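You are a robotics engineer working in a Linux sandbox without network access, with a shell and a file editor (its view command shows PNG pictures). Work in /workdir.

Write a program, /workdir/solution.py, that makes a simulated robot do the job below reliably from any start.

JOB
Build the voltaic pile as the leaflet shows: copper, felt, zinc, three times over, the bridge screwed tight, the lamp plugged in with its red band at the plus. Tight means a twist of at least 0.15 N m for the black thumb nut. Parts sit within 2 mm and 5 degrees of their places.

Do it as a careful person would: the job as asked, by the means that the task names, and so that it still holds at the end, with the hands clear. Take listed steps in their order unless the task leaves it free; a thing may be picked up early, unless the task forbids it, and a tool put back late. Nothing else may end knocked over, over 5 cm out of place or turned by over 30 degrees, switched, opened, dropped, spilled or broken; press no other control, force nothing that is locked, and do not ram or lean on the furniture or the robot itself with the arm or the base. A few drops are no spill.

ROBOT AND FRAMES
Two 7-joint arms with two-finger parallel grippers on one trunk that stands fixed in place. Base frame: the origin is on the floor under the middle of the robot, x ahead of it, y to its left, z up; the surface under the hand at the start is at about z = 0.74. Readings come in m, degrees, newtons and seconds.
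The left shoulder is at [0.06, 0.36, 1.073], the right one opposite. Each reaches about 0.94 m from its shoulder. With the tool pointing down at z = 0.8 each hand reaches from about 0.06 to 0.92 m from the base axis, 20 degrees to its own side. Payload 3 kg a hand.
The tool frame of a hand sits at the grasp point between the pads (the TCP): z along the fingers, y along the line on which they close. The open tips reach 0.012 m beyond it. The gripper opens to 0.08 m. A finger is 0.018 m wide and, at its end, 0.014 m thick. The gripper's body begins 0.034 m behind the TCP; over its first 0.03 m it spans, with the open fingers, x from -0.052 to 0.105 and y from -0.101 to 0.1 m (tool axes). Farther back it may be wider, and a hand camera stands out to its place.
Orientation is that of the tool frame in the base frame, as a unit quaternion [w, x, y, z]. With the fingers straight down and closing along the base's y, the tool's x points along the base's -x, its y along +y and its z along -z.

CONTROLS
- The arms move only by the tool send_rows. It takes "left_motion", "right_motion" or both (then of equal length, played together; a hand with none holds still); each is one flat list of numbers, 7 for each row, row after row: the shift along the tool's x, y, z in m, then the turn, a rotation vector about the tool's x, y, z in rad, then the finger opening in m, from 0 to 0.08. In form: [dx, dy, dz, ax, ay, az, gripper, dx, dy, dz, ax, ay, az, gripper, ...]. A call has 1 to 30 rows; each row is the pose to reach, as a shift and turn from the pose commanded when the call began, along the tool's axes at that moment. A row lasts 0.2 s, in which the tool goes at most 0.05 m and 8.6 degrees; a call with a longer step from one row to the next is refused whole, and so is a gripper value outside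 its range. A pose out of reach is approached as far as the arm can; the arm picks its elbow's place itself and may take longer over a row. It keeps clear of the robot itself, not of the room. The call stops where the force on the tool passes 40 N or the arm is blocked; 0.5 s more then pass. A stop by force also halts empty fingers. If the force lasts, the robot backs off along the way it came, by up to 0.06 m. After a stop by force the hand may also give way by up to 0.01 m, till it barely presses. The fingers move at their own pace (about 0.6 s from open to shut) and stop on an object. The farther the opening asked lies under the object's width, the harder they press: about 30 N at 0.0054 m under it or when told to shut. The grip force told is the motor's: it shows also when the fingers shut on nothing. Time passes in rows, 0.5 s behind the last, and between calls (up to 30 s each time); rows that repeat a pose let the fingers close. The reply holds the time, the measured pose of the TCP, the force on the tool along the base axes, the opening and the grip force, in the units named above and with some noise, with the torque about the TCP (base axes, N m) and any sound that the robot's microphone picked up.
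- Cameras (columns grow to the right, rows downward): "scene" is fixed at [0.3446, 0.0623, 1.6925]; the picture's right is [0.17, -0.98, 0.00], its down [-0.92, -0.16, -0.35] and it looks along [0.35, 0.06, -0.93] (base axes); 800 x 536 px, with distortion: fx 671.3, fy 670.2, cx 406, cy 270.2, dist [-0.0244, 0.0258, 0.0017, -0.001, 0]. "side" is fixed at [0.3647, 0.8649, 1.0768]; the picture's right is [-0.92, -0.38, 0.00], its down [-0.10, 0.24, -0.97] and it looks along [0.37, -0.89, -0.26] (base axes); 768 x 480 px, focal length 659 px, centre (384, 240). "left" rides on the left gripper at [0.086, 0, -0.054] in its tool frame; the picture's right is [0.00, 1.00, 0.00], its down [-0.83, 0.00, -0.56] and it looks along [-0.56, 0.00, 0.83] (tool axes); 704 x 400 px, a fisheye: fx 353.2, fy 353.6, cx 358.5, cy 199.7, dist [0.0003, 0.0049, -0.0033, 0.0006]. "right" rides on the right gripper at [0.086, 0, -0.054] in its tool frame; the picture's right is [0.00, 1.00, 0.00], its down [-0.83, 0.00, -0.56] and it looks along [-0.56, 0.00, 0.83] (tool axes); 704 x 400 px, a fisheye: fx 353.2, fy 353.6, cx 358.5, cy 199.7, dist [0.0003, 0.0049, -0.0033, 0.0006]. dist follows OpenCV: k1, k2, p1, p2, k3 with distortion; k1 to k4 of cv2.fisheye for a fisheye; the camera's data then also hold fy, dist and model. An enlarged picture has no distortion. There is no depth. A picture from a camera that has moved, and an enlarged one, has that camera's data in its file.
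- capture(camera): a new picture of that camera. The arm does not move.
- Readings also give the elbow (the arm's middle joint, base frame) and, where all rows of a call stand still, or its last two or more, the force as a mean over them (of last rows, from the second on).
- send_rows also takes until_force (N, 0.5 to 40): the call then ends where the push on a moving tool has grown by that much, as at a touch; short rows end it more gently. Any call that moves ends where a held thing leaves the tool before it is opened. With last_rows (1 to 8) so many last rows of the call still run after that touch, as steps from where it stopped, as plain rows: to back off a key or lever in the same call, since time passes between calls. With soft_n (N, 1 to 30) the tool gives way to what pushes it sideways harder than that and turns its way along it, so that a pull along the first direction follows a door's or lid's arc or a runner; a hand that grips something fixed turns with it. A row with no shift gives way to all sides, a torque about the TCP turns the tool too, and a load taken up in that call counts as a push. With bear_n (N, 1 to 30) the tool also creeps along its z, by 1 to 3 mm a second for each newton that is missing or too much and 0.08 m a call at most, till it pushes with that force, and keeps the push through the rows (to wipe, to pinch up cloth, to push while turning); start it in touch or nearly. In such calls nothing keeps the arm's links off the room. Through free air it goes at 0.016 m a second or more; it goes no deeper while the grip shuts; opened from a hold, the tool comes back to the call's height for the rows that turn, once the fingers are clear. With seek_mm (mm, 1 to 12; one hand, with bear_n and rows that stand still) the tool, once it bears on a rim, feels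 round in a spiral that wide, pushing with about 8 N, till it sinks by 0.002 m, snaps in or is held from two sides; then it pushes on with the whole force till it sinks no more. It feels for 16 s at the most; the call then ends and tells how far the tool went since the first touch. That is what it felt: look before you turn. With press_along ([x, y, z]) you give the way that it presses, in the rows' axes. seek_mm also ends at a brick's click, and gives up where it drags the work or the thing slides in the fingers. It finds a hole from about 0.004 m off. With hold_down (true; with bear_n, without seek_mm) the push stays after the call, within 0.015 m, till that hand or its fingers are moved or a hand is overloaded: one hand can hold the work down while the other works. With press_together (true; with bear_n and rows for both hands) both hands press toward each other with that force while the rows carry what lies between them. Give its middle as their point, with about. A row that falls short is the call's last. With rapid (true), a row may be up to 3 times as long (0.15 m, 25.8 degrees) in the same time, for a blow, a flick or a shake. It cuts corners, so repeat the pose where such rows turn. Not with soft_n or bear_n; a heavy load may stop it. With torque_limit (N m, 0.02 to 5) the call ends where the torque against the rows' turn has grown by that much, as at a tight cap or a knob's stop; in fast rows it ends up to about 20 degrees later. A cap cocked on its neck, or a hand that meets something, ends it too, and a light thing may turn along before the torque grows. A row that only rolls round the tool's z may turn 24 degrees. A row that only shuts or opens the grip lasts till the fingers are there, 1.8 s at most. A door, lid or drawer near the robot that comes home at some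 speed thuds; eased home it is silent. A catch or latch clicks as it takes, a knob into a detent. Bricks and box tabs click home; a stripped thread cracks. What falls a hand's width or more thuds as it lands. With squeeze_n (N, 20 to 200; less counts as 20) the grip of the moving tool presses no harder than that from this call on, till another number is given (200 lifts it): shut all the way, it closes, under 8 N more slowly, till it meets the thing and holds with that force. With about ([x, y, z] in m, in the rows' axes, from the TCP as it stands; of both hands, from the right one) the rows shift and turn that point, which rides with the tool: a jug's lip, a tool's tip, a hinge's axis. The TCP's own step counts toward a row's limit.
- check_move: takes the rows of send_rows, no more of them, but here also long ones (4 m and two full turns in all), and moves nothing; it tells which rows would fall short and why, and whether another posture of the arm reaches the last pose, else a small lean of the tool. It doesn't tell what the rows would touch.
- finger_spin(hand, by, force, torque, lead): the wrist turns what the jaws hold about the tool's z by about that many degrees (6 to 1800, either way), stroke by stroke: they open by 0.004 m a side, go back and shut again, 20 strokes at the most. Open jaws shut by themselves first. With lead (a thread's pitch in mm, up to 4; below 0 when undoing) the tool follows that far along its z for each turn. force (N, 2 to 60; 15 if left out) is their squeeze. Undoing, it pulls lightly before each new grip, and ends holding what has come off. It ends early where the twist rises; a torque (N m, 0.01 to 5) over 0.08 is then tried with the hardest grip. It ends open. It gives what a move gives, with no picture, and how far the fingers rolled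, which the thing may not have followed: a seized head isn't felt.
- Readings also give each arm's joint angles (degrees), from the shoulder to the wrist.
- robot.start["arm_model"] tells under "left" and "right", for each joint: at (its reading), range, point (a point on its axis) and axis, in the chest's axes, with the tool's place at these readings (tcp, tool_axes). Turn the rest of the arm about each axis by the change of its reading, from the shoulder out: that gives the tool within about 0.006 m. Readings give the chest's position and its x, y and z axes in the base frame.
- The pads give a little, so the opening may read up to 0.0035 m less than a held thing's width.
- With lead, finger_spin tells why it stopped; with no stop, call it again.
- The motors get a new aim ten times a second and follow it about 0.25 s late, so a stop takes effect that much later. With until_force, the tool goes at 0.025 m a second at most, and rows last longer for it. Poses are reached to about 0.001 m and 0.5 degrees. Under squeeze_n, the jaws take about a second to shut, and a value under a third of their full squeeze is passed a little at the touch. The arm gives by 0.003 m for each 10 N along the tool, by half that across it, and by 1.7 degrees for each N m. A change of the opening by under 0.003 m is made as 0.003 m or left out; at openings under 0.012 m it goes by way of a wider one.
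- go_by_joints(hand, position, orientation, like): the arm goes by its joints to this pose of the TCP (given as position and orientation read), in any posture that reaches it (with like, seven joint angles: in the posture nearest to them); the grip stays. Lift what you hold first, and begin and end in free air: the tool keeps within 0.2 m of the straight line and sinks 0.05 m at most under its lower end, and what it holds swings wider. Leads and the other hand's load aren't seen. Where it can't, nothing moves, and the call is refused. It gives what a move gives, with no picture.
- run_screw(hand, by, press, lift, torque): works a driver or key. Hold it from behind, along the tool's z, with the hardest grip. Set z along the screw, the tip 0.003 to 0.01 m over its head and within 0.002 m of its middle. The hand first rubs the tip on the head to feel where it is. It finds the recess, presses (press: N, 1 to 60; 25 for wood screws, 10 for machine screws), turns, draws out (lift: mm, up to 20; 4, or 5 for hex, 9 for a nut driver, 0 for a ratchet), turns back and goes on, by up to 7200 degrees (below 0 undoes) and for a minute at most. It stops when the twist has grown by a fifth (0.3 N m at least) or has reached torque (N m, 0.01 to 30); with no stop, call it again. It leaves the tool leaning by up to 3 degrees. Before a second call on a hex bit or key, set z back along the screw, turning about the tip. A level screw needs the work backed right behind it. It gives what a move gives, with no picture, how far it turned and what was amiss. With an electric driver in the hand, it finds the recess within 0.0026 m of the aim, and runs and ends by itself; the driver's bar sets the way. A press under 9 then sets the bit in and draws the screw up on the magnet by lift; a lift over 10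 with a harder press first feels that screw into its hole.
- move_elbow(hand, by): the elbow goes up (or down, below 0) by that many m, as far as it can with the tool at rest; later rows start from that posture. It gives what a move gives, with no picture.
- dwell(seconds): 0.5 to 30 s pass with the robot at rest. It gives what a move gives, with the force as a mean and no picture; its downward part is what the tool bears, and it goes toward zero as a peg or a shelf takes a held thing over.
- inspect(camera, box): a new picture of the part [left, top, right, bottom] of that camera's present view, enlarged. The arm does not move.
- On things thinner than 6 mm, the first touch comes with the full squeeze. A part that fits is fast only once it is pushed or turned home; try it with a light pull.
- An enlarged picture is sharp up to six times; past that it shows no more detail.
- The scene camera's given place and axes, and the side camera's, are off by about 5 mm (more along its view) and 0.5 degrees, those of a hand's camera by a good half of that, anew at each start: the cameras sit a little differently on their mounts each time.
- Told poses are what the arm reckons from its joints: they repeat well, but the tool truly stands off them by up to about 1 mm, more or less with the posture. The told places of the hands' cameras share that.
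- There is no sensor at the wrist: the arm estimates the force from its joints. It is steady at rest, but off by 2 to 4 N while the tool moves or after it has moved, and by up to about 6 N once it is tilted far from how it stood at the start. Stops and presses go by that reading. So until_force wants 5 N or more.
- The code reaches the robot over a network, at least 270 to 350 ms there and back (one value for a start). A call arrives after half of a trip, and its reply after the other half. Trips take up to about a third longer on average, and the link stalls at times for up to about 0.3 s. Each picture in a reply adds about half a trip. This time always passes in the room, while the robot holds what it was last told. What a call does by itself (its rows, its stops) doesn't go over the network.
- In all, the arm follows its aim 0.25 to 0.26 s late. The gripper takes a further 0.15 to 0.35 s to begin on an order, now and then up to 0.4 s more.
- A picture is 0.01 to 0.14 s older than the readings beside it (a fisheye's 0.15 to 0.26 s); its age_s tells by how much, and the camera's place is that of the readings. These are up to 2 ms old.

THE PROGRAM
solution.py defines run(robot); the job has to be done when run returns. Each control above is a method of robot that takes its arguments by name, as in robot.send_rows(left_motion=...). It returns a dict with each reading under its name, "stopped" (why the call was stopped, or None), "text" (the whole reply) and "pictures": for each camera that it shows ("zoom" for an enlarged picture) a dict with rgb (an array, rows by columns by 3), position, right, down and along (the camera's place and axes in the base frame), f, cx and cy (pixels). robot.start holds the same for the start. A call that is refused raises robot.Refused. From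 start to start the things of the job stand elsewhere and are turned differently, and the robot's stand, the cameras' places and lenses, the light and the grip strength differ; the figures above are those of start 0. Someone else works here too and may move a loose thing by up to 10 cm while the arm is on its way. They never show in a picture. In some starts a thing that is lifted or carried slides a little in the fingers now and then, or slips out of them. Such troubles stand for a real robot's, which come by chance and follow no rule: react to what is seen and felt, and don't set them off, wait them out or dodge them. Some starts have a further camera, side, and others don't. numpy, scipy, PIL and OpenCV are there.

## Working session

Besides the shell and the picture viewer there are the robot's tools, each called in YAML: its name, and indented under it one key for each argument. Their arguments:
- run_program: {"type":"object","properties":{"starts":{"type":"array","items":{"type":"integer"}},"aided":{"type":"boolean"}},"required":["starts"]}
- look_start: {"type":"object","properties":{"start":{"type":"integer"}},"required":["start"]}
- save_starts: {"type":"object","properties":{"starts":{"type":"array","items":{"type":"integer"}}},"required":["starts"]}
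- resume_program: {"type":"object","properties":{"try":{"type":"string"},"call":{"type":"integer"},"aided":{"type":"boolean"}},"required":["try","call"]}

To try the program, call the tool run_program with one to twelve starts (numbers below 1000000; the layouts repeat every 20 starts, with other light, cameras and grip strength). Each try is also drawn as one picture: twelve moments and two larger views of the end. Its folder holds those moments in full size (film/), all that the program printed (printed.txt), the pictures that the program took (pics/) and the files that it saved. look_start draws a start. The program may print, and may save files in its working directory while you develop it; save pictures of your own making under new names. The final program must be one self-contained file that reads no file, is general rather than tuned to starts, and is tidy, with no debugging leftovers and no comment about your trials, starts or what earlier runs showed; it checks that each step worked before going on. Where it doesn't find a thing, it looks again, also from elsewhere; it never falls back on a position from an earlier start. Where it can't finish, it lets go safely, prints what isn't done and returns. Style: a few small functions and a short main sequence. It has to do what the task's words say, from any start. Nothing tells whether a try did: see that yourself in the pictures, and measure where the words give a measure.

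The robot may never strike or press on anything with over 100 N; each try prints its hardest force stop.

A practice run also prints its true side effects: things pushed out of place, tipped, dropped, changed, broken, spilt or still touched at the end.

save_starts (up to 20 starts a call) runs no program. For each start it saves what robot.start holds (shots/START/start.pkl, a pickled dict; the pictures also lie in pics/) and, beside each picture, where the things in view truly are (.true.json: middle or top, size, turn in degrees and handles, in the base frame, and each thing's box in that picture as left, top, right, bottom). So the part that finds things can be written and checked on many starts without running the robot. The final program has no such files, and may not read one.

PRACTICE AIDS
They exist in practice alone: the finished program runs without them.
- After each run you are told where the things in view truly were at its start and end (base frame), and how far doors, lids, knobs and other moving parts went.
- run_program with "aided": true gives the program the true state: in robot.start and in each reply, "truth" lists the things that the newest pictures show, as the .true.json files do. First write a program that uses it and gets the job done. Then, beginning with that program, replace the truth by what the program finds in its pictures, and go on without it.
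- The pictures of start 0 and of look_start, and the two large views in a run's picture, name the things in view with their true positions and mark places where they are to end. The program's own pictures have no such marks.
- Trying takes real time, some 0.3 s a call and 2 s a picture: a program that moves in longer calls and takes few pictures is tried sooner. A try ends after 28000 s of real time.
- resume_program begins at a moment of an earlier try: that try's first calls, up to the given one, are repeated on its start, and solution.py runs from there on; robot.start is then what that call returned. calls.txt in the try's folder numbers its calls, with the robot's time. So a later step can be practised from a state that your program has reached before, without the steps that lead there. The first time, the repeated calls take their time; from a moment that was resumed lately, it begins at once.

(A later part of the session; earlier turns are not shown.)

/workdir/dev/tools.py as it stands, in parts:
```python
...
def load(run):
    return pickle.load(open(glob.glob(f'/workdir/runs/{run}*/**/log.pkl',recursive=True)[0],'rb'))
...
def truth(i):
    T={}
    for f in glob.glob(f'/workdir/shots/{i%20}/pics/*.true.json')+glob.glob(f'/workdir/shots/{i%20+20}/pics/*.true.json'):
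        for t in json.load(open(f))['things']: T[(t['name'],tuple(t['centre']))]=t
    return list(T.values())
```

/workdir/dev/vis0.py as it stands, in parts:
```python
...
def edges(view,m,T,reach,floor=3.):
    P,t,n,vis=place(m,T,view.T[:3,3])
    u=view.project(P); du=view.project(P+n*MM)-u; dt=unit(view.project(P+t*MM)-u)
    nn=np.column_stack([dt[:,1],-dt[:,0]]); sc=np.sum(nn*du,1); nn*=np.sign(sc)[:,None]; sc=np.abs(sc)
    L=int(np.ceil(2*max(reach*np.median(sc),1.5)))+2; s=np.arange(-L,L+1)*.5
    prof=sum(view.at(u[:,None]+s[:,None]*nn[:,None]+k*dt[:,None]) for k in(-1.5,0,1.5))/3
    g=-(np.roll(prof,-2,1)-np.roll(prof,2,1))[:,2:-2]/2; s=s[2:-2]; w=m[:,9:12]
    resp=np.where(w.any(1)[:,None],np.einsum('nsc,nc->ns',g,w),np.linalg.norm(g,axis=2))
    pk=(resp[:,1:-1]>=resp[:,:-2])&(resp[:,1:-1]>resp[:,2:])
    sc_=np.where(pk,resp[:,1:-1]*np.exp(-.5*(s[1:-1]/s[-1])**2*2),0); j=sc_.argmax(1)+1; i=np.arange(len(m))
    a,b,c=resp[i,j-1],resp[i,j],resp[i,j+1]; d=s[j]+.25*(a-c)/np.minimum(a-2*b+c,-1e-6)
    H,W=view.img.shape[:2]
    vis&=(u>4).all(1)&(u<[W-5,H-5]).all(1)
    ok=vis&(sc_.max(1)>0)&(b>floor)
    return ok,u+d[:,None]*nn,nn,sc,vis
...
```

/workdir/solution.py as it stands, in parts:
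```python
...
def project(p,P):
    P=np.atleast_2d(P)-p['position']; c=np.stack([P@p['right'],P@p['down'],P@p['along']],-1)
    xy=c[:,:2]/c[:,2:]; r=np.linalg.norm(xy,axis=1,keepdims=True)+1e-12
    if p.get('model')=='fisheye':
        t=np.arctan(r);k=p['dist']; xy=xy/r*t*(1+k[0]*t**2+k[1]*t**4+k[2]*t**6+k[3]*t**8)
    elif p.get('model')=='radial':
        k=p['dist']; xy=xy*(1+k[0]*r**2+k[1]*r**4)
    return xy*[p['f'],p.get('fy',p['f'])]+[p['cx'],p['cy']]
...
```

View /workdir/v/a.png

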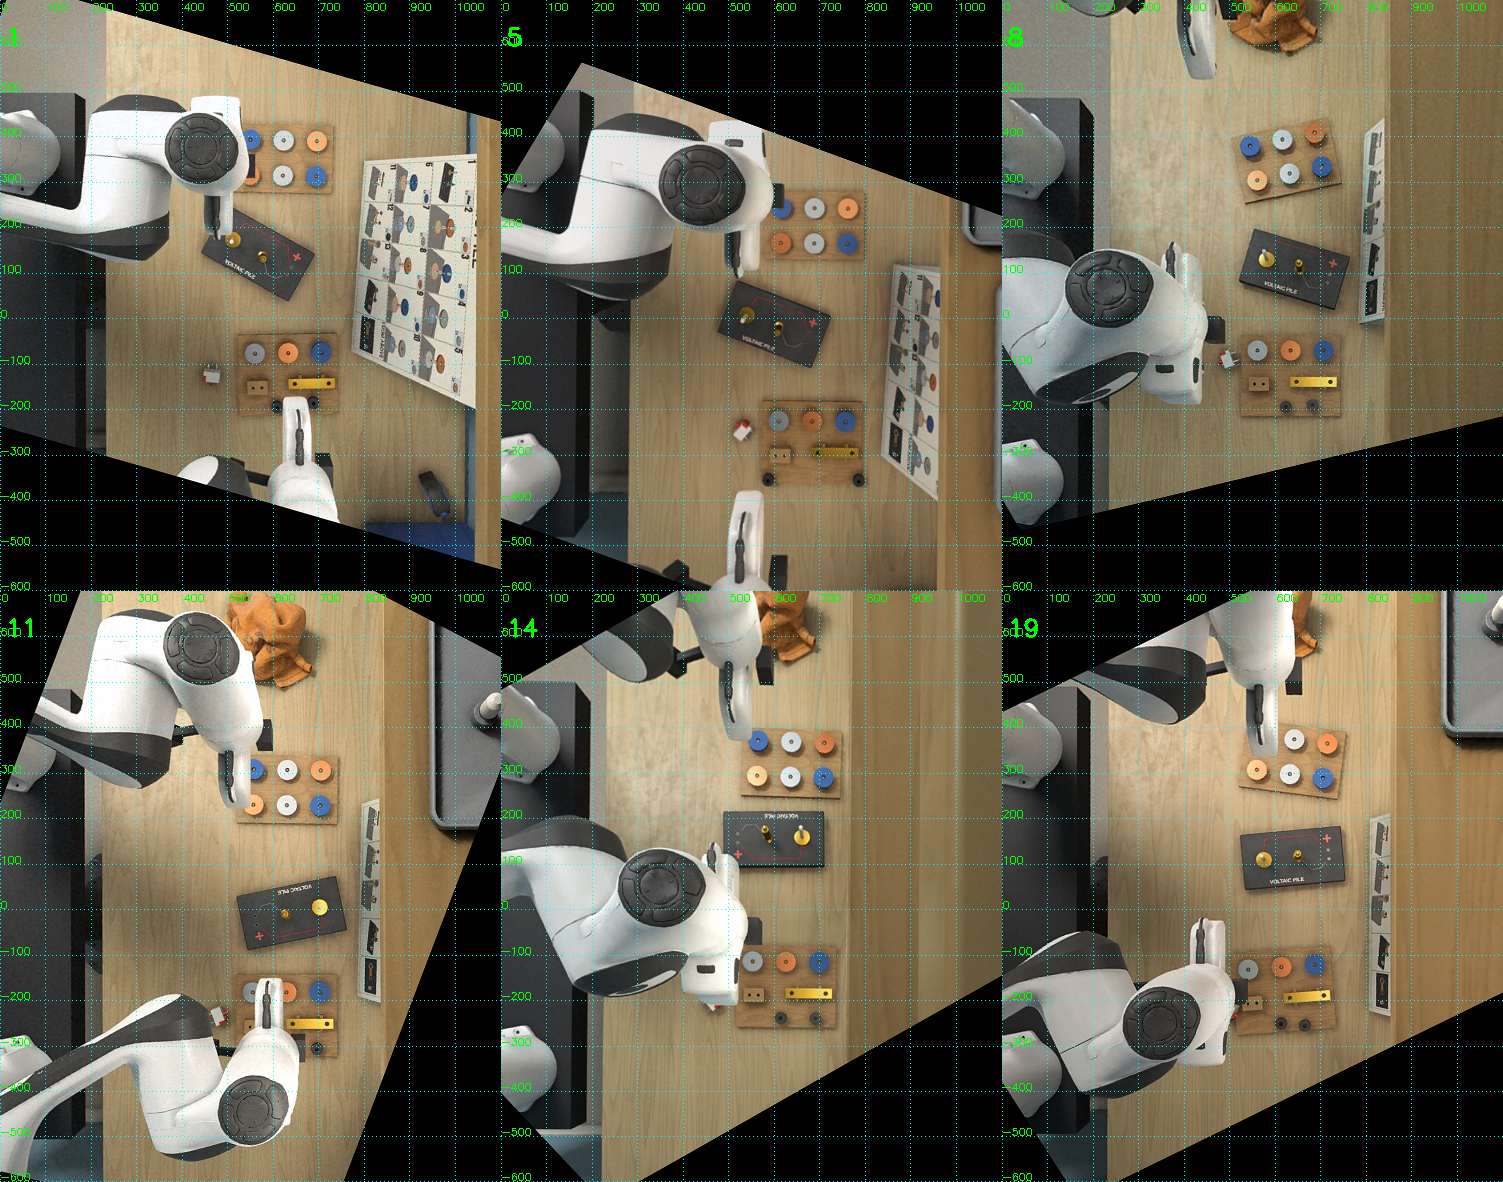

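```bash
cd /workdir/dev; cat > p1_geometry.py <<'E'
"""Builds the voltaic pile: nine discs, the bridge, two thumb nuts and the lamp plug.

Everything is found with the hand cameras, by fitting small models of the parts to the pictures.
Poses are 4 x 4 matrices in metres; the models are written in millimetres.
"""
from dataclasses import dataclass, field
from itertools import product

import cv2
import numpy as np
from scipy.ndimage import maximum_filter
from scipy.optimize import least_squares
from scipy.spatial.transform import Rotation

MM = 0.001
inv = np.linalg.inv


# ---------------------------------------------------------------- poses

def pose(position=(0, 0, 0), rotation=np.eye(3)):
    T = np.eye(4)
    T[:3, :3], T[:3, 3] = rotation, position
    return T


def shift(x=0, y=0, z=0):
    """A shift in millimetres."""
    return pose(np.array([x, y, z]) * MM)


def turn(axis, degrees):
    return pose(rotation=Rotation.from_euler(axis, degrees, degrees=True).as_matrix())


def nudge(T, steps, axes=np.eye(3)):
    """T shifted (mm) and turned (degrees) about its own origin; steps holds six numbers or rows of six."""
    steps = np.asarray(steps, float)
    out = np.tile(T, steps.shape[:-1] + (1, 1))
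    out[..., :3, 3] += steps[..., :3] @ axes.T * MM
    out[..., :3, :3] = Rotation.from_rotvec(steps[..., 3:] @ axes.T, degrees=True).as_matrix() @ T[:3, :3]
    return out


def carry(T, points):
    """Points moved by a pose, or by each of a stack of poses."""
    return points @ np.swapaxes(T[..., :3, :3], -1, -2) + T[..., None, :3, 3].squeeze(-2)[..., None, :]


def unit(v):
    return v / (np.linalg.norm(v, axis=-1, keepdims=True) + 1e-12)


def angle(a, b):
    return np.degrees(np.arccos(np.clip(np.dot(a, b), -1, 1)))


def apart(A, B):
    """The level distance between two poses."""
    return np.hypot(*(A[:2, 3] - B[:2, 3]))


def heading(T):
    """The turn about the vertical, told by the pose's y axis."""
    return np.degrees(np.arctan2(-T[0, 1], T[1, 1]))


def level(T):
    return pose(T[:3, 3]) @ turn("z", heading(T))


E
sed -i 's/T\[..., None, :3, 3\].squeeze(-2)\[..., None, :\]/T[..., None, :3, 3]/' p1_geometry.py
cat > p2_models.py <<'E'
# ---------------------------------------------------------------- models of the things
# An edge row: point, tangent, a normal that must face the camera, one that must face away,
# the colour by which the inside differs (zero: any), and an outward offset for rounded edges.
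# A paint row: point, normal, area and colour class.

ANY, LIGHTER, REDDER = np.zeros(3), np.ones(3) / 1.7, np.array([0.8, -0.4, -0.4])
DARK, PALE, BLUE, COPPER, BRASS, RED = range(6)
X, Y, Z = np.eye(3)

POST_X, STUD_X, SOCKET_X = -62, 12, 78   # along the stand, whose origin is the middle of its top
PLATE_TOP, POST_TOP = 4, 59
STAND_TOP, BOARD_TOP, PEG_TOP, HOLDER_TOP = 20, 8, 17, 26   # over the table
PIN = 14


def line(a, b, colour=ANY, radius=0, front=ANY, back=ANY, gap=1.5):
    a, b = np.array(a, float), np.array(b, float)
    n = max(2, int(np.linalg.norm(b - a) / gap))
    points = a + (b - a) * (np.arange(n)[:, None] + 0.5) / n
    return np.hstack([points * MM, np.tile([*unit(b - a), *front, *back, *colour, radius * MM], (n, 1))])


def rod(a, b, radius, colour=ANY, gap=1.5):
    return np.vstack([line(a, b, colour, radius, gap=gap), line(b, a, colour, radius, gap=gap)])


def ring(centre, radius, colour=ANY, n=32, near_side=False):
    a = np.arange(n) * 2 * np.pi / n
    out = np.column_stack([np.cos(a), np.sin(a), 0 * a])
    return np.hstack([(centre + radius * out) * MM, np.cross(Z, out), out * near_side, 0 * out,
                      np.tile([*colour, 0], (n, 1))])


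def rectangle(x, y, z, colour=ANY, gap=2, far_side=False):
    corners = np.array([(-x, -y, z), (x, -y, z), (x, y, z), (-x, y, z), (-x, -y, z)])
    return np.vstack([line(a, b, colour, back=np.cross(unit(b - a), Z) * far_side, gap=gap)
                      for a, b in zip(corners, corners[1:])])


def wire(corners, colour):
    points = np.array([(x, y, 0.6) for x, y in corners])
    return np.vstack([rod(a + 3 * unit(b - a), b - 3 * unit(b - a), 0.7, colour, 2.5)
                      for a, b in zip(points, points[1:])])


def patch(centre, u, v, colour, gap=4.0, weight=1):
    """A painted rectangle with the half sides u and v; it faces along u x v."""
    nu, nv = (max(1, round(2 * np.linalg.norm(side) / gap)) for side in (u, v))
    normal = np.cross(u, v)
    return np.array([[*(centre + ((2 * i + 1) / nu - 1) * u + ((2 * j + 1) / nv - 1) * v) * MM, *unit(normal),
                      weight * 4 * np.linalg.norm(normal) / (nu * nv), colour]
                     for i in range(nu) for j in range(nv)])


def round_patch(centre, inner, outer, colour, weight=1):
    rows = patch(np.array(centre, float), outer * X, outer * Y, colour, outer / 5, weight)
    radius = np.linalg.norm(rows[:, :3] / MM - centre, axis=1)
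    return rows[(radius > inner) & (radius < outer)]


@dataclass
class Model:
    edges: np.ndarray
    paint: np.ndarray
    half: tuple                 # half the size of its body, mm
    seed: tuple                 # the colour class to look for, and half the width of that spot
    levels: tuple               # heights over the table at which its origin may rest
    symmetry: int = 360         # it is the same after a turn by so many degrees
    rests: tuple = (np.eye(4),)
    middle: np.ndarray = field(default_factory=lambda: np.zeros(3))


def disc_model(colour, thickness):
    edges = np.vstack([ring(thickness * Z, 21.4, n=64), ring(thickness * Z, 4.5), ring(0 * Z, 21.5, near_side=True)])
    return Model(edges, round_patch(thickness * Z, 5, 21.5, colour), (21.5, 21.5, thickness / 2), (colour, 21),
                 (PEG_TOP, 0, BOARD_TOP, STAND_TOP), 1, middle=thickness / 2 * Z)


def nut_model():
    edges = np.vstack([ring(14 * Z, 11.8, n=40), ring(14 * Z, 4.3, -LIGHTER, 40), rod(6 * Z, 12 * Z, 12.5, gap=1)])
    paint = np.vstack([round_patch(14 * Z, 0, 12, DARK)] + [
        patch(12 * out + 9 * Z, 4.7 * np.cross(Z, out), 4.5 * Z, DARK)
        for out in (turn("z", a)[:3, 0] for a in range(0, 360, 45))])
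    return Model(edges, paint, (12.5, 12.5, 7), (DARK, 13), (BOARD_TOP, 0, STAND_TOP), 1, middle=7 * Z)


def bridge_model():
    edges = np.vstack([rectangle(50.7, 10.75, 4), ring((-37, 0, 4), 4.75), ring((37, 0, 4), 4.75)])
    paint = patch(4 * Z, 50.7 * X, 10.75 * Y, BRASS)
    paint = paint[np.hypot(abs(paint[:, 0]) - 37 * MM, paint[:, 1]) > 5 * MM]
    return Model(edges, paint, (51, 11, 2), (BRASS, 25), (PEG_TOP, 0, BOARD_TOP, STAND_TOP), 180, middle=2 * Z)


def plug_model():
    """The origin lies between the roots of the pins, z points to the lamp and y to the red band."""
    half, middle, corner = np.array([10.1, 17.6, 11.0]), 11 * Z, 1.0
    edges, paint = [rod(23.5 * Z, 29 * Z, 4, REDDER, 1)], []
    faces = [sign * axis for axis in (X, Y, Z) for sign in (1, -1)]
    for front, back in product(faces, faces):
        along = np.cross(front, back)
        if along.any():
            centre, reach = middle + (front + back) * (half - corner), along * (half - 2 * corner)
            edges.append(line(centre - reach, centre + reach, ANY, corner, front, back))
    for face in faces:
        u = np.roll(face, 1)
        paint.append(patch(middle + face * half, u * half, np.cross(face, u) * half, PALE, 3.5))
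    paint = np.vstack(paint)
    band = (paint[:, 1] > 10.7 * MM) & (paint[:, 2] > 8.5 * MM)
    paint[band, 6], paint[band, 7] = 2 * paint[band, 6], RED
    for s in (1, -1):
        edges += [rod((0, 9.5 * s, -1.5), (0, 9.5 * s, -12), 2, gap=1),
                  line(*[(10.3 * s, 10.7, 21), (10.3 * s, 10.7, 9.5)][::s], REDDER, front=s * X, gap=1),
                  line(*[(10.3 * s, 11.5, 8.5), (10.3 * s, 17, 8.5)][::s], REDDER, front=s * X, gap=1)]
    edges += [line((-9, 10.7, 22.2), (9, 10.7, 22.2), REDDER, front=Z),
              line((9, 17.8, 8.5), (-9, 17.8, 8.5), REDDER, front=Y)]
    lamp = [patch(28 * Z + 3 * out, 3 * np.cross(Z, out), 4 * Z, RED, weight=2) for out in faces[:4]]
    lying = [shift(-11 * s, 0, 10.3) @ turn("y", 90 * s) for s in (1, -1)]
    return Model(np.vstack(edges), np.vstack([paint, *lamp]), (10.3, 17.8, 11), (RED, 6),
                 (0, BOARD_TOP, STAND_TOP), 360, tuple(lying), middle)


def stand_model():
    edges = [wire([(-61.1, 18.3), (-55.6, 45), (50, 45), (70.2, 15.7)], REDDER),
             wire([(21.9, -9), (40.1, -30), (60, -28), (70.4, -15.6)], LIGHTER),
             rectangle(109.65, 59.7, -2.5, -LIGHTER, 6, far_side=True),
             rod((POST_X, 0, 25), (POST_X, 0, 52), 4.05, gap=2)]
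    edges += [ring((SOCKET_X, y, 0), 3.3, LIGHTER, 16) for y in (-9.5, 9.5)]
    edges += [rod((77.65, 34.5, 0) + 3 * arm, (77.65, 34.5, 0) + 8 * arm, 2, REDDER) for arm in (X, Y, -X, -Y)]
    edges += [rod((x, -45.5, 0), (x, -51.5, 0), 0.85, LIGHTER) for x in (-36.4, -28.5, -16.7, -2.6, 4.8, 7.8, 14.4)]
    edges += [rod((a, y, 0), (b, y, 0), 0.7, LIGHTER) for a, b, y in (
        (-35, -31.5, -51.5), (-31.5, -25.5, -45), (9, 12.5, -51.5), (15.5, 19.5, -51.5), (15.5, 19.5, -45))]
    top = patch(0 * Z, 110 * X, 60 * Y, DARK, 10)
    paint = [top[np.hypot(top[:, 0] - POST_X * MM, top[:, 1]) > 18 * MM],
             patch(np.array([78, 34.5, 0]), 2 * X, 8 * Y, RED, weight=10),
             patch(np.array([78, 34.5, 0]), 8 * X, 2 * Y, RED, weight=10),
             round_patch((POST_X, 0, PLATE_TOP), 5, 17, BRASS, 2)]
    return Model(np.vstack(edges), np.vstack(paint), (110, 60, 10), (DARK, 70), (STAND_TOP,), middle=-10 * Z)


def holder_model():
    """The wooden block that takes the plug's pins; the origin is the middle of its top."""
    edges = np.vstack([rectangle(14.8, 21.8, 0)] + [ring((0, y, 0), 3.3, -LIGHTER) for y in (-9.5, 9.5)])
    return Model(edges, None, (15, 22, 9), None, (HOLDER_TOP,), 180, middle=-9 * Z)


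MODELS = {"copper": disc_model(COPPER, 4), "felt": disc_model(BLUE, 6), "zinc": disc_model(PALE, 4),
          "bridge": bridge_model(), "nut": nut_model(), "plug": plug_model(),
          "stand": stand_model(), "holder": holder_model()}


E
cat > p3_vision.py <<'E'
# ---------------------------------------------------------------- seeing

def tones(rgb):
    """Lightness, redness and yellowness."""
    q = np.log(np.maximum(rgb, 0) + 6)
    return q.mean(-1), q[..., 0] - q[..., 1], (q[..., 0] + q[..., 1]) / 2 - q[..., 2]


def ramp(value, low, high):
    return np.clip((value - low) / (high - low), 0, 1)


class View:
    """A picture of a hand camera. fix corrects the camera's told pose; wood is the table's tint in it."""

    def __init__(self, picture, fix, wood=None):
        axes = np.column_stack([picture["right"], picture["down"], picture["along"]])
        self.told = pose(picture["position"], Rotation.from_matrix(axes).as_matrix())
        self.pose = self.told @ fix
        self.focal = np.array([picture["f"], picture.get("fy", picture["f"])])
        self.centre = np.array([picture["cx"], picture["cy"]]) - 0.25
        self.fisheye = [*picture["dist"][::-1], 1] if picture.get("model") == "fisheye" else None
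        self.image = cv2.GaussianBlur(picture["rgb"].astype(np.float32), (0, 0), 0.7)
        self.size = np.array(self.image.shape[1::-1])
        light, red, yellow = tones(self.image)
        self.wood = wood or (np.median(red[:230, 100:-100]), np.median(yellow[:230, 100:-100]))
        red, yellow = red - self.wood[0], yellow - self.wood[1]
        wooden = (abs(red - 0.05) < 0.12) & (abs(yellow - 0.08) < 0.17)
        light = light - np.median(light[wooden] if wooden.any() else light)
        grey = ramp(yellow, -0.1, -0.2) * ramp(yellow, -0.7, -0.55) * ramp(red, 0.05, -0.05)
        glare = ramp(self.image[..., 0], 235, 250) * ramp(light, 0.1, 0.2) * ramp(yellow, -0.12, -0.02)
        brass, scarlet = ramp(yellow - red, 0.25, 0.45), ramp(red - yellow, 0.1, 0.3) * ramp(red, 0.1, 0.25)
        copper = np.maximum(ramp(red + yellow, 0.38, 0.5), glare) * (1 - brass) * (1 - scarlet)
        self.colours = np.stack([grey * ramp(light, -0.15, -0.35), grey * ramp(light, -0.7, -0.5),
                                 ramp(yellow, -0.55, -0.7), copper, np.maximum(brass, 0.6 * glare), scarlet])

    def project(self, points):
        c = (points - self.pose[:3, 3]) @ self.pose[:3, :3]
        if self.fisheye is None:
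            scale = 1 / np.maximum(c[..., 2], MM)
        else:
            r = np.hypot(c[..., 0], c[..., 1]) + 1e-12
            theta = np.arctan2(r, c[..., 2])
            scale = theta * np.polyval(self.fisheye, theta ** 2) / r
        return c[..., :2] * scale[..., None] * self.focal + self.centre

    def inside(self, pixels, margin=3):
        return ((pixels > margin) & (pixels < self.size - 1 - margin)).all(-1)

    def colour_at(self, colour, points):
        """How much the points look like that colour class, from 0 to 1; 0.4 out of view."""
        pixels = self.project(points)
        col, row = np.moveaxis(np.clip(pixels + 0.5, 0, self.size - 1).astype(int), -1, 0)
        return np.where(self.inside(pixels, 0), self.colours[colour, row, col], 0.4)


def paint_match(view, model, poses):
    """For each pose: the area that has the model's colours less the area that hasn't, and the share that has."""
    points = carry(poses, model.paint[:, :3])
    to_eye = view.pose[:3, 3] - points
    facing = np.sum(model.paint[:, 3:6] @ np.swapaxes(poses[..., :3, :3], -1, -2) * to_eye, -1)
    area = model.paint[:, 6] * np.maximum(facing, 0) / np.linalg.norm(to_eye, axis=-1) ** 3
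    right = np.sum(area * view.colour_at(model.paint[:, 7].astype(int), points), -1)
    return 2 * right - area.sum(-1), right / (area.sum(-1) + 1e-9)


def edge_points(view, edges, T):
    """Where the edges lie as the camera sees them, their outward directions, and which are visible."""
    R = T[:3, :3].T
    points = carry(T, edges[:, :3])
    to_eye = unit(view.pose[:3, 3] - points)
    outward = unit(np.cross(edges[:, 3:6] @ R, to_eye))
    visible = (np.sum(edges[:, 6:9] @ R * to_eye, 1) >= 0) & (np.sum(edges[:, 9:12] @ R * to_eye, 1) <= 0)
    return points + outward * edges[:, 15:], outward, visible


def seek_edges(view, edges, T, reach):
    """Looks across each edge, reach mm to both sides. Gives for the edges that it finds: their rows,
    the pixels found, the normals and the pixels per mm; and how many edges were in view."""
    points, outward, visible = edge_points(view, edges, T)
    pixels = view.project(points)
    visible &= view.inside(pixels)
    tangent = unit(view.project(points + edges[:, 3:6] @ T[:3, :3].T * MM) - pixels)
    normal = tangent[:, ::-1] * [1, -1]
    scale = np.sum(normal * (view.project(points + outward * MM) - pixels), 1)
    normal, scale = normal * np.sign(scale)[:, None], np.abs(scale) + 1e-9
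    n = int(np.clip(2 * reach * np.median(scale), 3, 120)) + 3
    across = np.arange(-n, n + 1) / 2
    strip = (pixels[:, None] + across[:, None] * normal[:, None]).astype(np.float32)
    profile = sum(cv2.remap(view.image, strip + np.float32(side * tangent[:, None]), None, cv2.INTER_CUBIC,
                            borderMode=cv2.BORDER_REPLICATE) for side in (-1.5, 0, 1.5)) / 3
    slope, colour, across = (profile[:, :-4] - profile[:, 4:]) / 2, edges[:, 12:15], across[3:-3]
    strength = np.where(colour.any(1)[:, None], np.einsum("nsc,nc->ns", slope, colour), np.linalg.norm(slope, axis=2))
    before, here, after = strength[:, :-2], strength[:, 1:-1], strength[:, 2:]
    peaks = np.where((here >= before) & (here > after) & (here > 3), here * np.exp(-(across / across[-1]) ** 2), 0)
    found = visible & peaks.any(1)
    best = peaks.argmax(1)[found]
    a, b, c = before[found, best], here[found, best], after[found, best]
    offset = across[best] + (a - c) / (a - 2 * b + c) / 4
    return edges[found], pixels[found] + offset[:, None] * normal[found], normal[found], scale[found], visible.sum()


def fit(view, model, start, spread, reaches=(3, 2, 1, 0.6), axes=np.eye(3)):
    """Fits the model's edges to the picture. spread tells how far start may be off (mm and degrees, along axes).
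    Gives the pose and the share of the edges in view that fit."""
    x, prior = np.zeros(6), 1 / np.square(spread)
    for reach in reaches:
        rows, pixels, normal, scale, in_view = seek_edges(view, model.edges, nudge(start, x, axes), reach)
        if len(rows) < 12:
            return start, 0.0

        def misses(step):
            seen = view.project(edge_points(view, rows, nudge(start, step, axes))[0])
            return np.sum((seen - pixels) * normal, 1) / scale

        noise = 0.1 + 0.3 / scale
        miss = misses(x)
        J = np.column_stack([(misses(x + 0.01 * e) - miss) / 0.01 for e in np.eye(6)])
        for _ in range(5):
            weight = 40 / len(rows) / noise ** 2 / (1 + (miss / np.maximum(noise, reach / 4)) ** 2)
            step = -np.linalg.solve(J.T * weight @ J + np.diag(prior), J.T @ (weight * miss) + prior * x)
            x, miss = x + step, miss + J @ step
    return nudge(start, x, axes), np.sum(abs(miss) < 0.2 + 0.4 / scale) / max(in_view, len(model.edges) / 8)


def seeds(view, model, table, around, radius):
    """Spots of the model's colour and size, as points at the height of its top."""
    colour, size = model.seed
    gap = max(2, size / 10)
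    span = np.arange(-radius - 3 * size * MM, radius + 3 * size * MM, gap * MM)
    grid = np.stack(np.broadcast_arrays(around[0] + span[:, None], around[1] + span,
                                        table + (model.levels[0] + model.middle[2] + model.half[2]) * MM), -1)
    plane = view.colour_at(colour, grid).astype(np.float32)
    spot = cv2.GaussianBlur(plane, (0, 0), 0.5 * size / gap) - cv2.GaussianBlur(plane, (0, 0), 1.3 * size / gap)
    peaks = (spot == maximum_filter(spot, int(2 * size / gap))) & (spot > 0.12)
    peaks &= view.inside(view.project(grid)) & (np.linalg.norm(grid[..., :2] - around[:2], axis=-1) < radius)
    return grid[peaks][np.argsort(-spot[peaks])[:8]]


def paint_fit(view, model, start, spread):
    """Moves the pose in shrinking random steps till the model covers its colours best."""
    random = np.random.default_rng(0)
    for scale in 0.75 ** np.arange(8):
        poses = nudge(start, np.vstack([np.zeros(6), random.normal(size=(80, 6)) * spread * scale]))
        start = poses[paint_match(view, model, poses)[0].argmax()]
    return start


def guesses(view, model, seed, table):
    """The likeliest poses of a thing at a seed, one for each way and height at which it may rest."""
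    size, eye = max(model.half), view.pose[:3, 3]
    offsets = np.linspace(-1, 1, 7) * (18 if model.seed[0] == RED else size / 4)
    yaws = range(0, model.symmetry, 12)
    found = []
    for height, rest in product(model.levels, model.rests):
        lift = (height - model.levels[0]) * MM
        x, y, _ = seed + (seed - eye) * lift / (seed - eye)[2]
        steps = [(dx, dy, 0, 0, 0, yaw) for dx, dy, yaw in product(offsets, offsets, yaws)]
        poses = nudge(pose((x, y, table + height * MM)), steps) @ rest
        best = poses[paint_match(view, model, poses)[0].argmax()]
        found.append(paint_fit(view, model, best, np.array([1, 1, 0, 0, 0, 0]) * size / 8 + [0, 0, 0, 0, 0, 4]))
    return found


def detect(view, kind, table, around, radius):
    """The things of a kind in the picture, within radius of a point: a list of (pose, quality), the best first."""
    model, found = MODELS[kind], []
    for seed in seeds(view, model, table, around, radius):
        for guess in guesses(view, model, seed, table):
            if paint_match(view, model, guess)[1] > 0.5:
                T, share = fit(view, model, guess, (5, 5, 4, 2, 2, 5) if kind != "plug" else (5, 5, 4, 12, 12, 8))
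                found.append((T, share * paint_match(view, model, T)[1]))
    kept = []
    for T, quality in sorted(found, key=lambda item: -item[1]):
        if quality > 0.2 and all(apart(T, other) > 2 * min(model.half[:2]) * MM for other, _ in kept):
            kept.append((T, quality))
    return kept


E
cat > mk.sh <<'E'
#!/bin/bash
cd /workdir/dev; cat p[1-9]_*.py > prog.py
if [ -n "$1" ]; then cat prog.py "$@" > ../solution.py; fi
E
chmod +x mk.sh; ./mk.sh; cat > ev1.py <<'E'
import sys,time,collections
from tools import *
import prog as P
from prog import np
KN={'copper':'copper disc','felt':'felt disc','zinc':'zinc disc','bridge':'brass bridge','nut':'black thumb nut','plug':'lamp plug','stand':'pile stand'}
good=collections.defaultdict(list);bad=collections.defaultdict(list);tm=collections.Counter()
kinds=sys.argv[3:] or KN
for i in range(int(sys.argv[1]),int(sys.argv[2])):
    s=pickle.load(open(f'../shots/{i}/start.pkl','rb'));TT=truth(i)
    for h in('left','right'):
        v=P.View(s['pictures'][h],np.eye(4))
        for k in kinds:
            t0=time.time();D=P.detect(v,k,.74,np.array([.65,v.pose[1,3],0]),.36);tm[k]+=time.time()-t0
            tr=[np.array(t['centre']) for t in TT if t['name']==KN[k]]
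            used=set()
            for T,q in D:
                c=P.carry(T,P.MODELS[k].middle[None]*1e-3)[0]; d=[np.hypot(*(c-t)[:2]) for t in tr]
                if min(d)<.016: good[k].append(q); used.add(int(np.argmin(d)))
                else: bad[k].append((round(q,2),i,h[0],c[:2].round(2).tolist()))
            for j,t in enumerate(tr):
                u=v.project(t); m=45 if k=='stand' else 22
                if j not in used and 100<u[0]<610 and m<u[1]<285-m and np.hypot(t[0]-.65,t[1]-v.pose[1,3])<.33: print('MISS',i,h,k,t,u.round())
np.set_printoptions(suppress=True,precision=2)
for k in kinds: print(k,len(good[k]),np.percentile(good[k],[0,5,20,50,100]),'t',round(tm[k],1),'bad',len(bad[k]),[(float(a),*b) for a,*b in sorted(bad[k])[::-1][:6]])
E
export OMP_NUM_THREADS=1; time python3 ev1.py 0 20
```

```text
MISS 1 left copper [0.55  0.312 0.759] [366. 121.]
MISS 2 left felt [0.624 0.256 0.76 ] [348. 102.]
MISS 2 left zinc [0.692 0.176 0.759] [265. 172.]
MISS 5 left stand [ 0.6   -0.015  0.78 ] [126.  97.]
MISS 10 left copper [0.661 0.383 0.759] [389. 225.]
MISS 10 left felt [0.67  0.458 0.76 ] [456. 232.]
MISS 11 left zinc [0.638 0.231 0.759] [336. 136.]
MISS 11 left zinc [0.639 0.306 0.759] [410. 138.]
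MISS 12 left copper [0.799 0.294 0.759] [369. 230.]
MISS 13 left zinc [0.675 0.309 0.759] [379. 263.]
MISS 13 right zinc [ 0.623 -0.171  0.759] [379. 162.]
MISS 13 right nut [ 0.689 -0.291  0.755] [289. 204.]
MISS 17 right copper [ 0.647 -0.127  0.759] [442.  73.]
MISS 17 right bridge [ 0.696 -0.195  0.759] [362. 124.]
MISS 17 right nut [ 0.693 -0.243  0.755] [308. 120.]
MISS 17 right nut [ 0.635 -0.248  0.755] [299.  57.]
MISS 18 left copper [0.745 0.292 0.759] [367. 257.]
MISS 18 right copper [ 0.684 -0.173  0.759] [412. 216.]
copper 53 [0.45 0.48 0.54 0.76 1.  ] t 7.2 bad 70 [(0.6, 12, 'l', [0.78, 0.3]), (0.56, 18, 'l', [0.73, 0.29]), (0.48, 18, 'r', [0.7, -0.17]), (0.46, 17, 'l', [0.51, 0.66]), (0.45, 14, 'l', [0.63, 0.56]), (0.45, 13, 'l', [0.56, 0.61])]
felt 58 [0.5  0.76 0.8  0.86 0.98] t 4.2 bad 3 [(0.5, 17, 'l', [1.02, 0.36]), (0.22, 17, 'r', [0.81, -0.5]), (0.22, 16, 'r', [0.81, -0.51])]
zinc 58 [0.56 0.73 0.85 0.89 1.  ] t 15.0 bad 140 [(0.46, 13, 'l', [0.88, 0.18]), (0.45, 18, 'r', [0.89, 0.02]), (0.43, 13, 'r', [0.97, -0.2]), (0.43, 4, 'l', [0.8, 0.3]), (0.42, 17, 'l', [0.79, 0.26]), (0.41, 13, 'l', [0.86, 0.12])]
bridge 20 [0.56 0.58 0.63 0.7  0.83] t 14.4 bad 10 [(0.3, 9, 'l', [0.83, 0.73]), (0.3, 9, 'l', [0.81, 0.73]), (0.26, 13, 'l', [0.61, -0.02]), (0.24, 9, 'l', [0.72, 0.72]), (0.24, 9, 'l', [0.62, 0.8]), (0.23, 10, 'l', [0.72, 0.12])]
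nut 40 [0.3  0.38 0.42 0.45 0.61] t 13.9 bad 152 [(0.47, 13, 'l', [0.9, 0.13]), (0.46, 13, 'l', [0.87, 0.14]), (0.44, 7, 'r', [0.92, -0.18]), (0.42, 1, 'l', [0.8, 0.15]), (0.4, 12, 'l', [0.93, 0.11]), (0.39, 2, 'r', [0.88, -0.16])]
plug 22 [0.24 0.25 0.28 0.72 0.91] t 173.9 bad 43 [(0.44, 14, 'l', [0.95, 0.17]), (0.38, 0, 'r', [0.94, 0.02]), (0.36, 3, 'l', [0.87, 0.13]), (0.34, 9, 'r', [0.64, 0.18]), (0.32, 13, 'l', [0.86, 0.19]), (0.3, 14, 'l', [0.91, 0.18])]
stand 37 [0.2  0.27 0.33 0.38 0.5 ] t 7.7 bad 0 []
real	3m57.524s
user	3m42.624s
sys	0m14.619s
```

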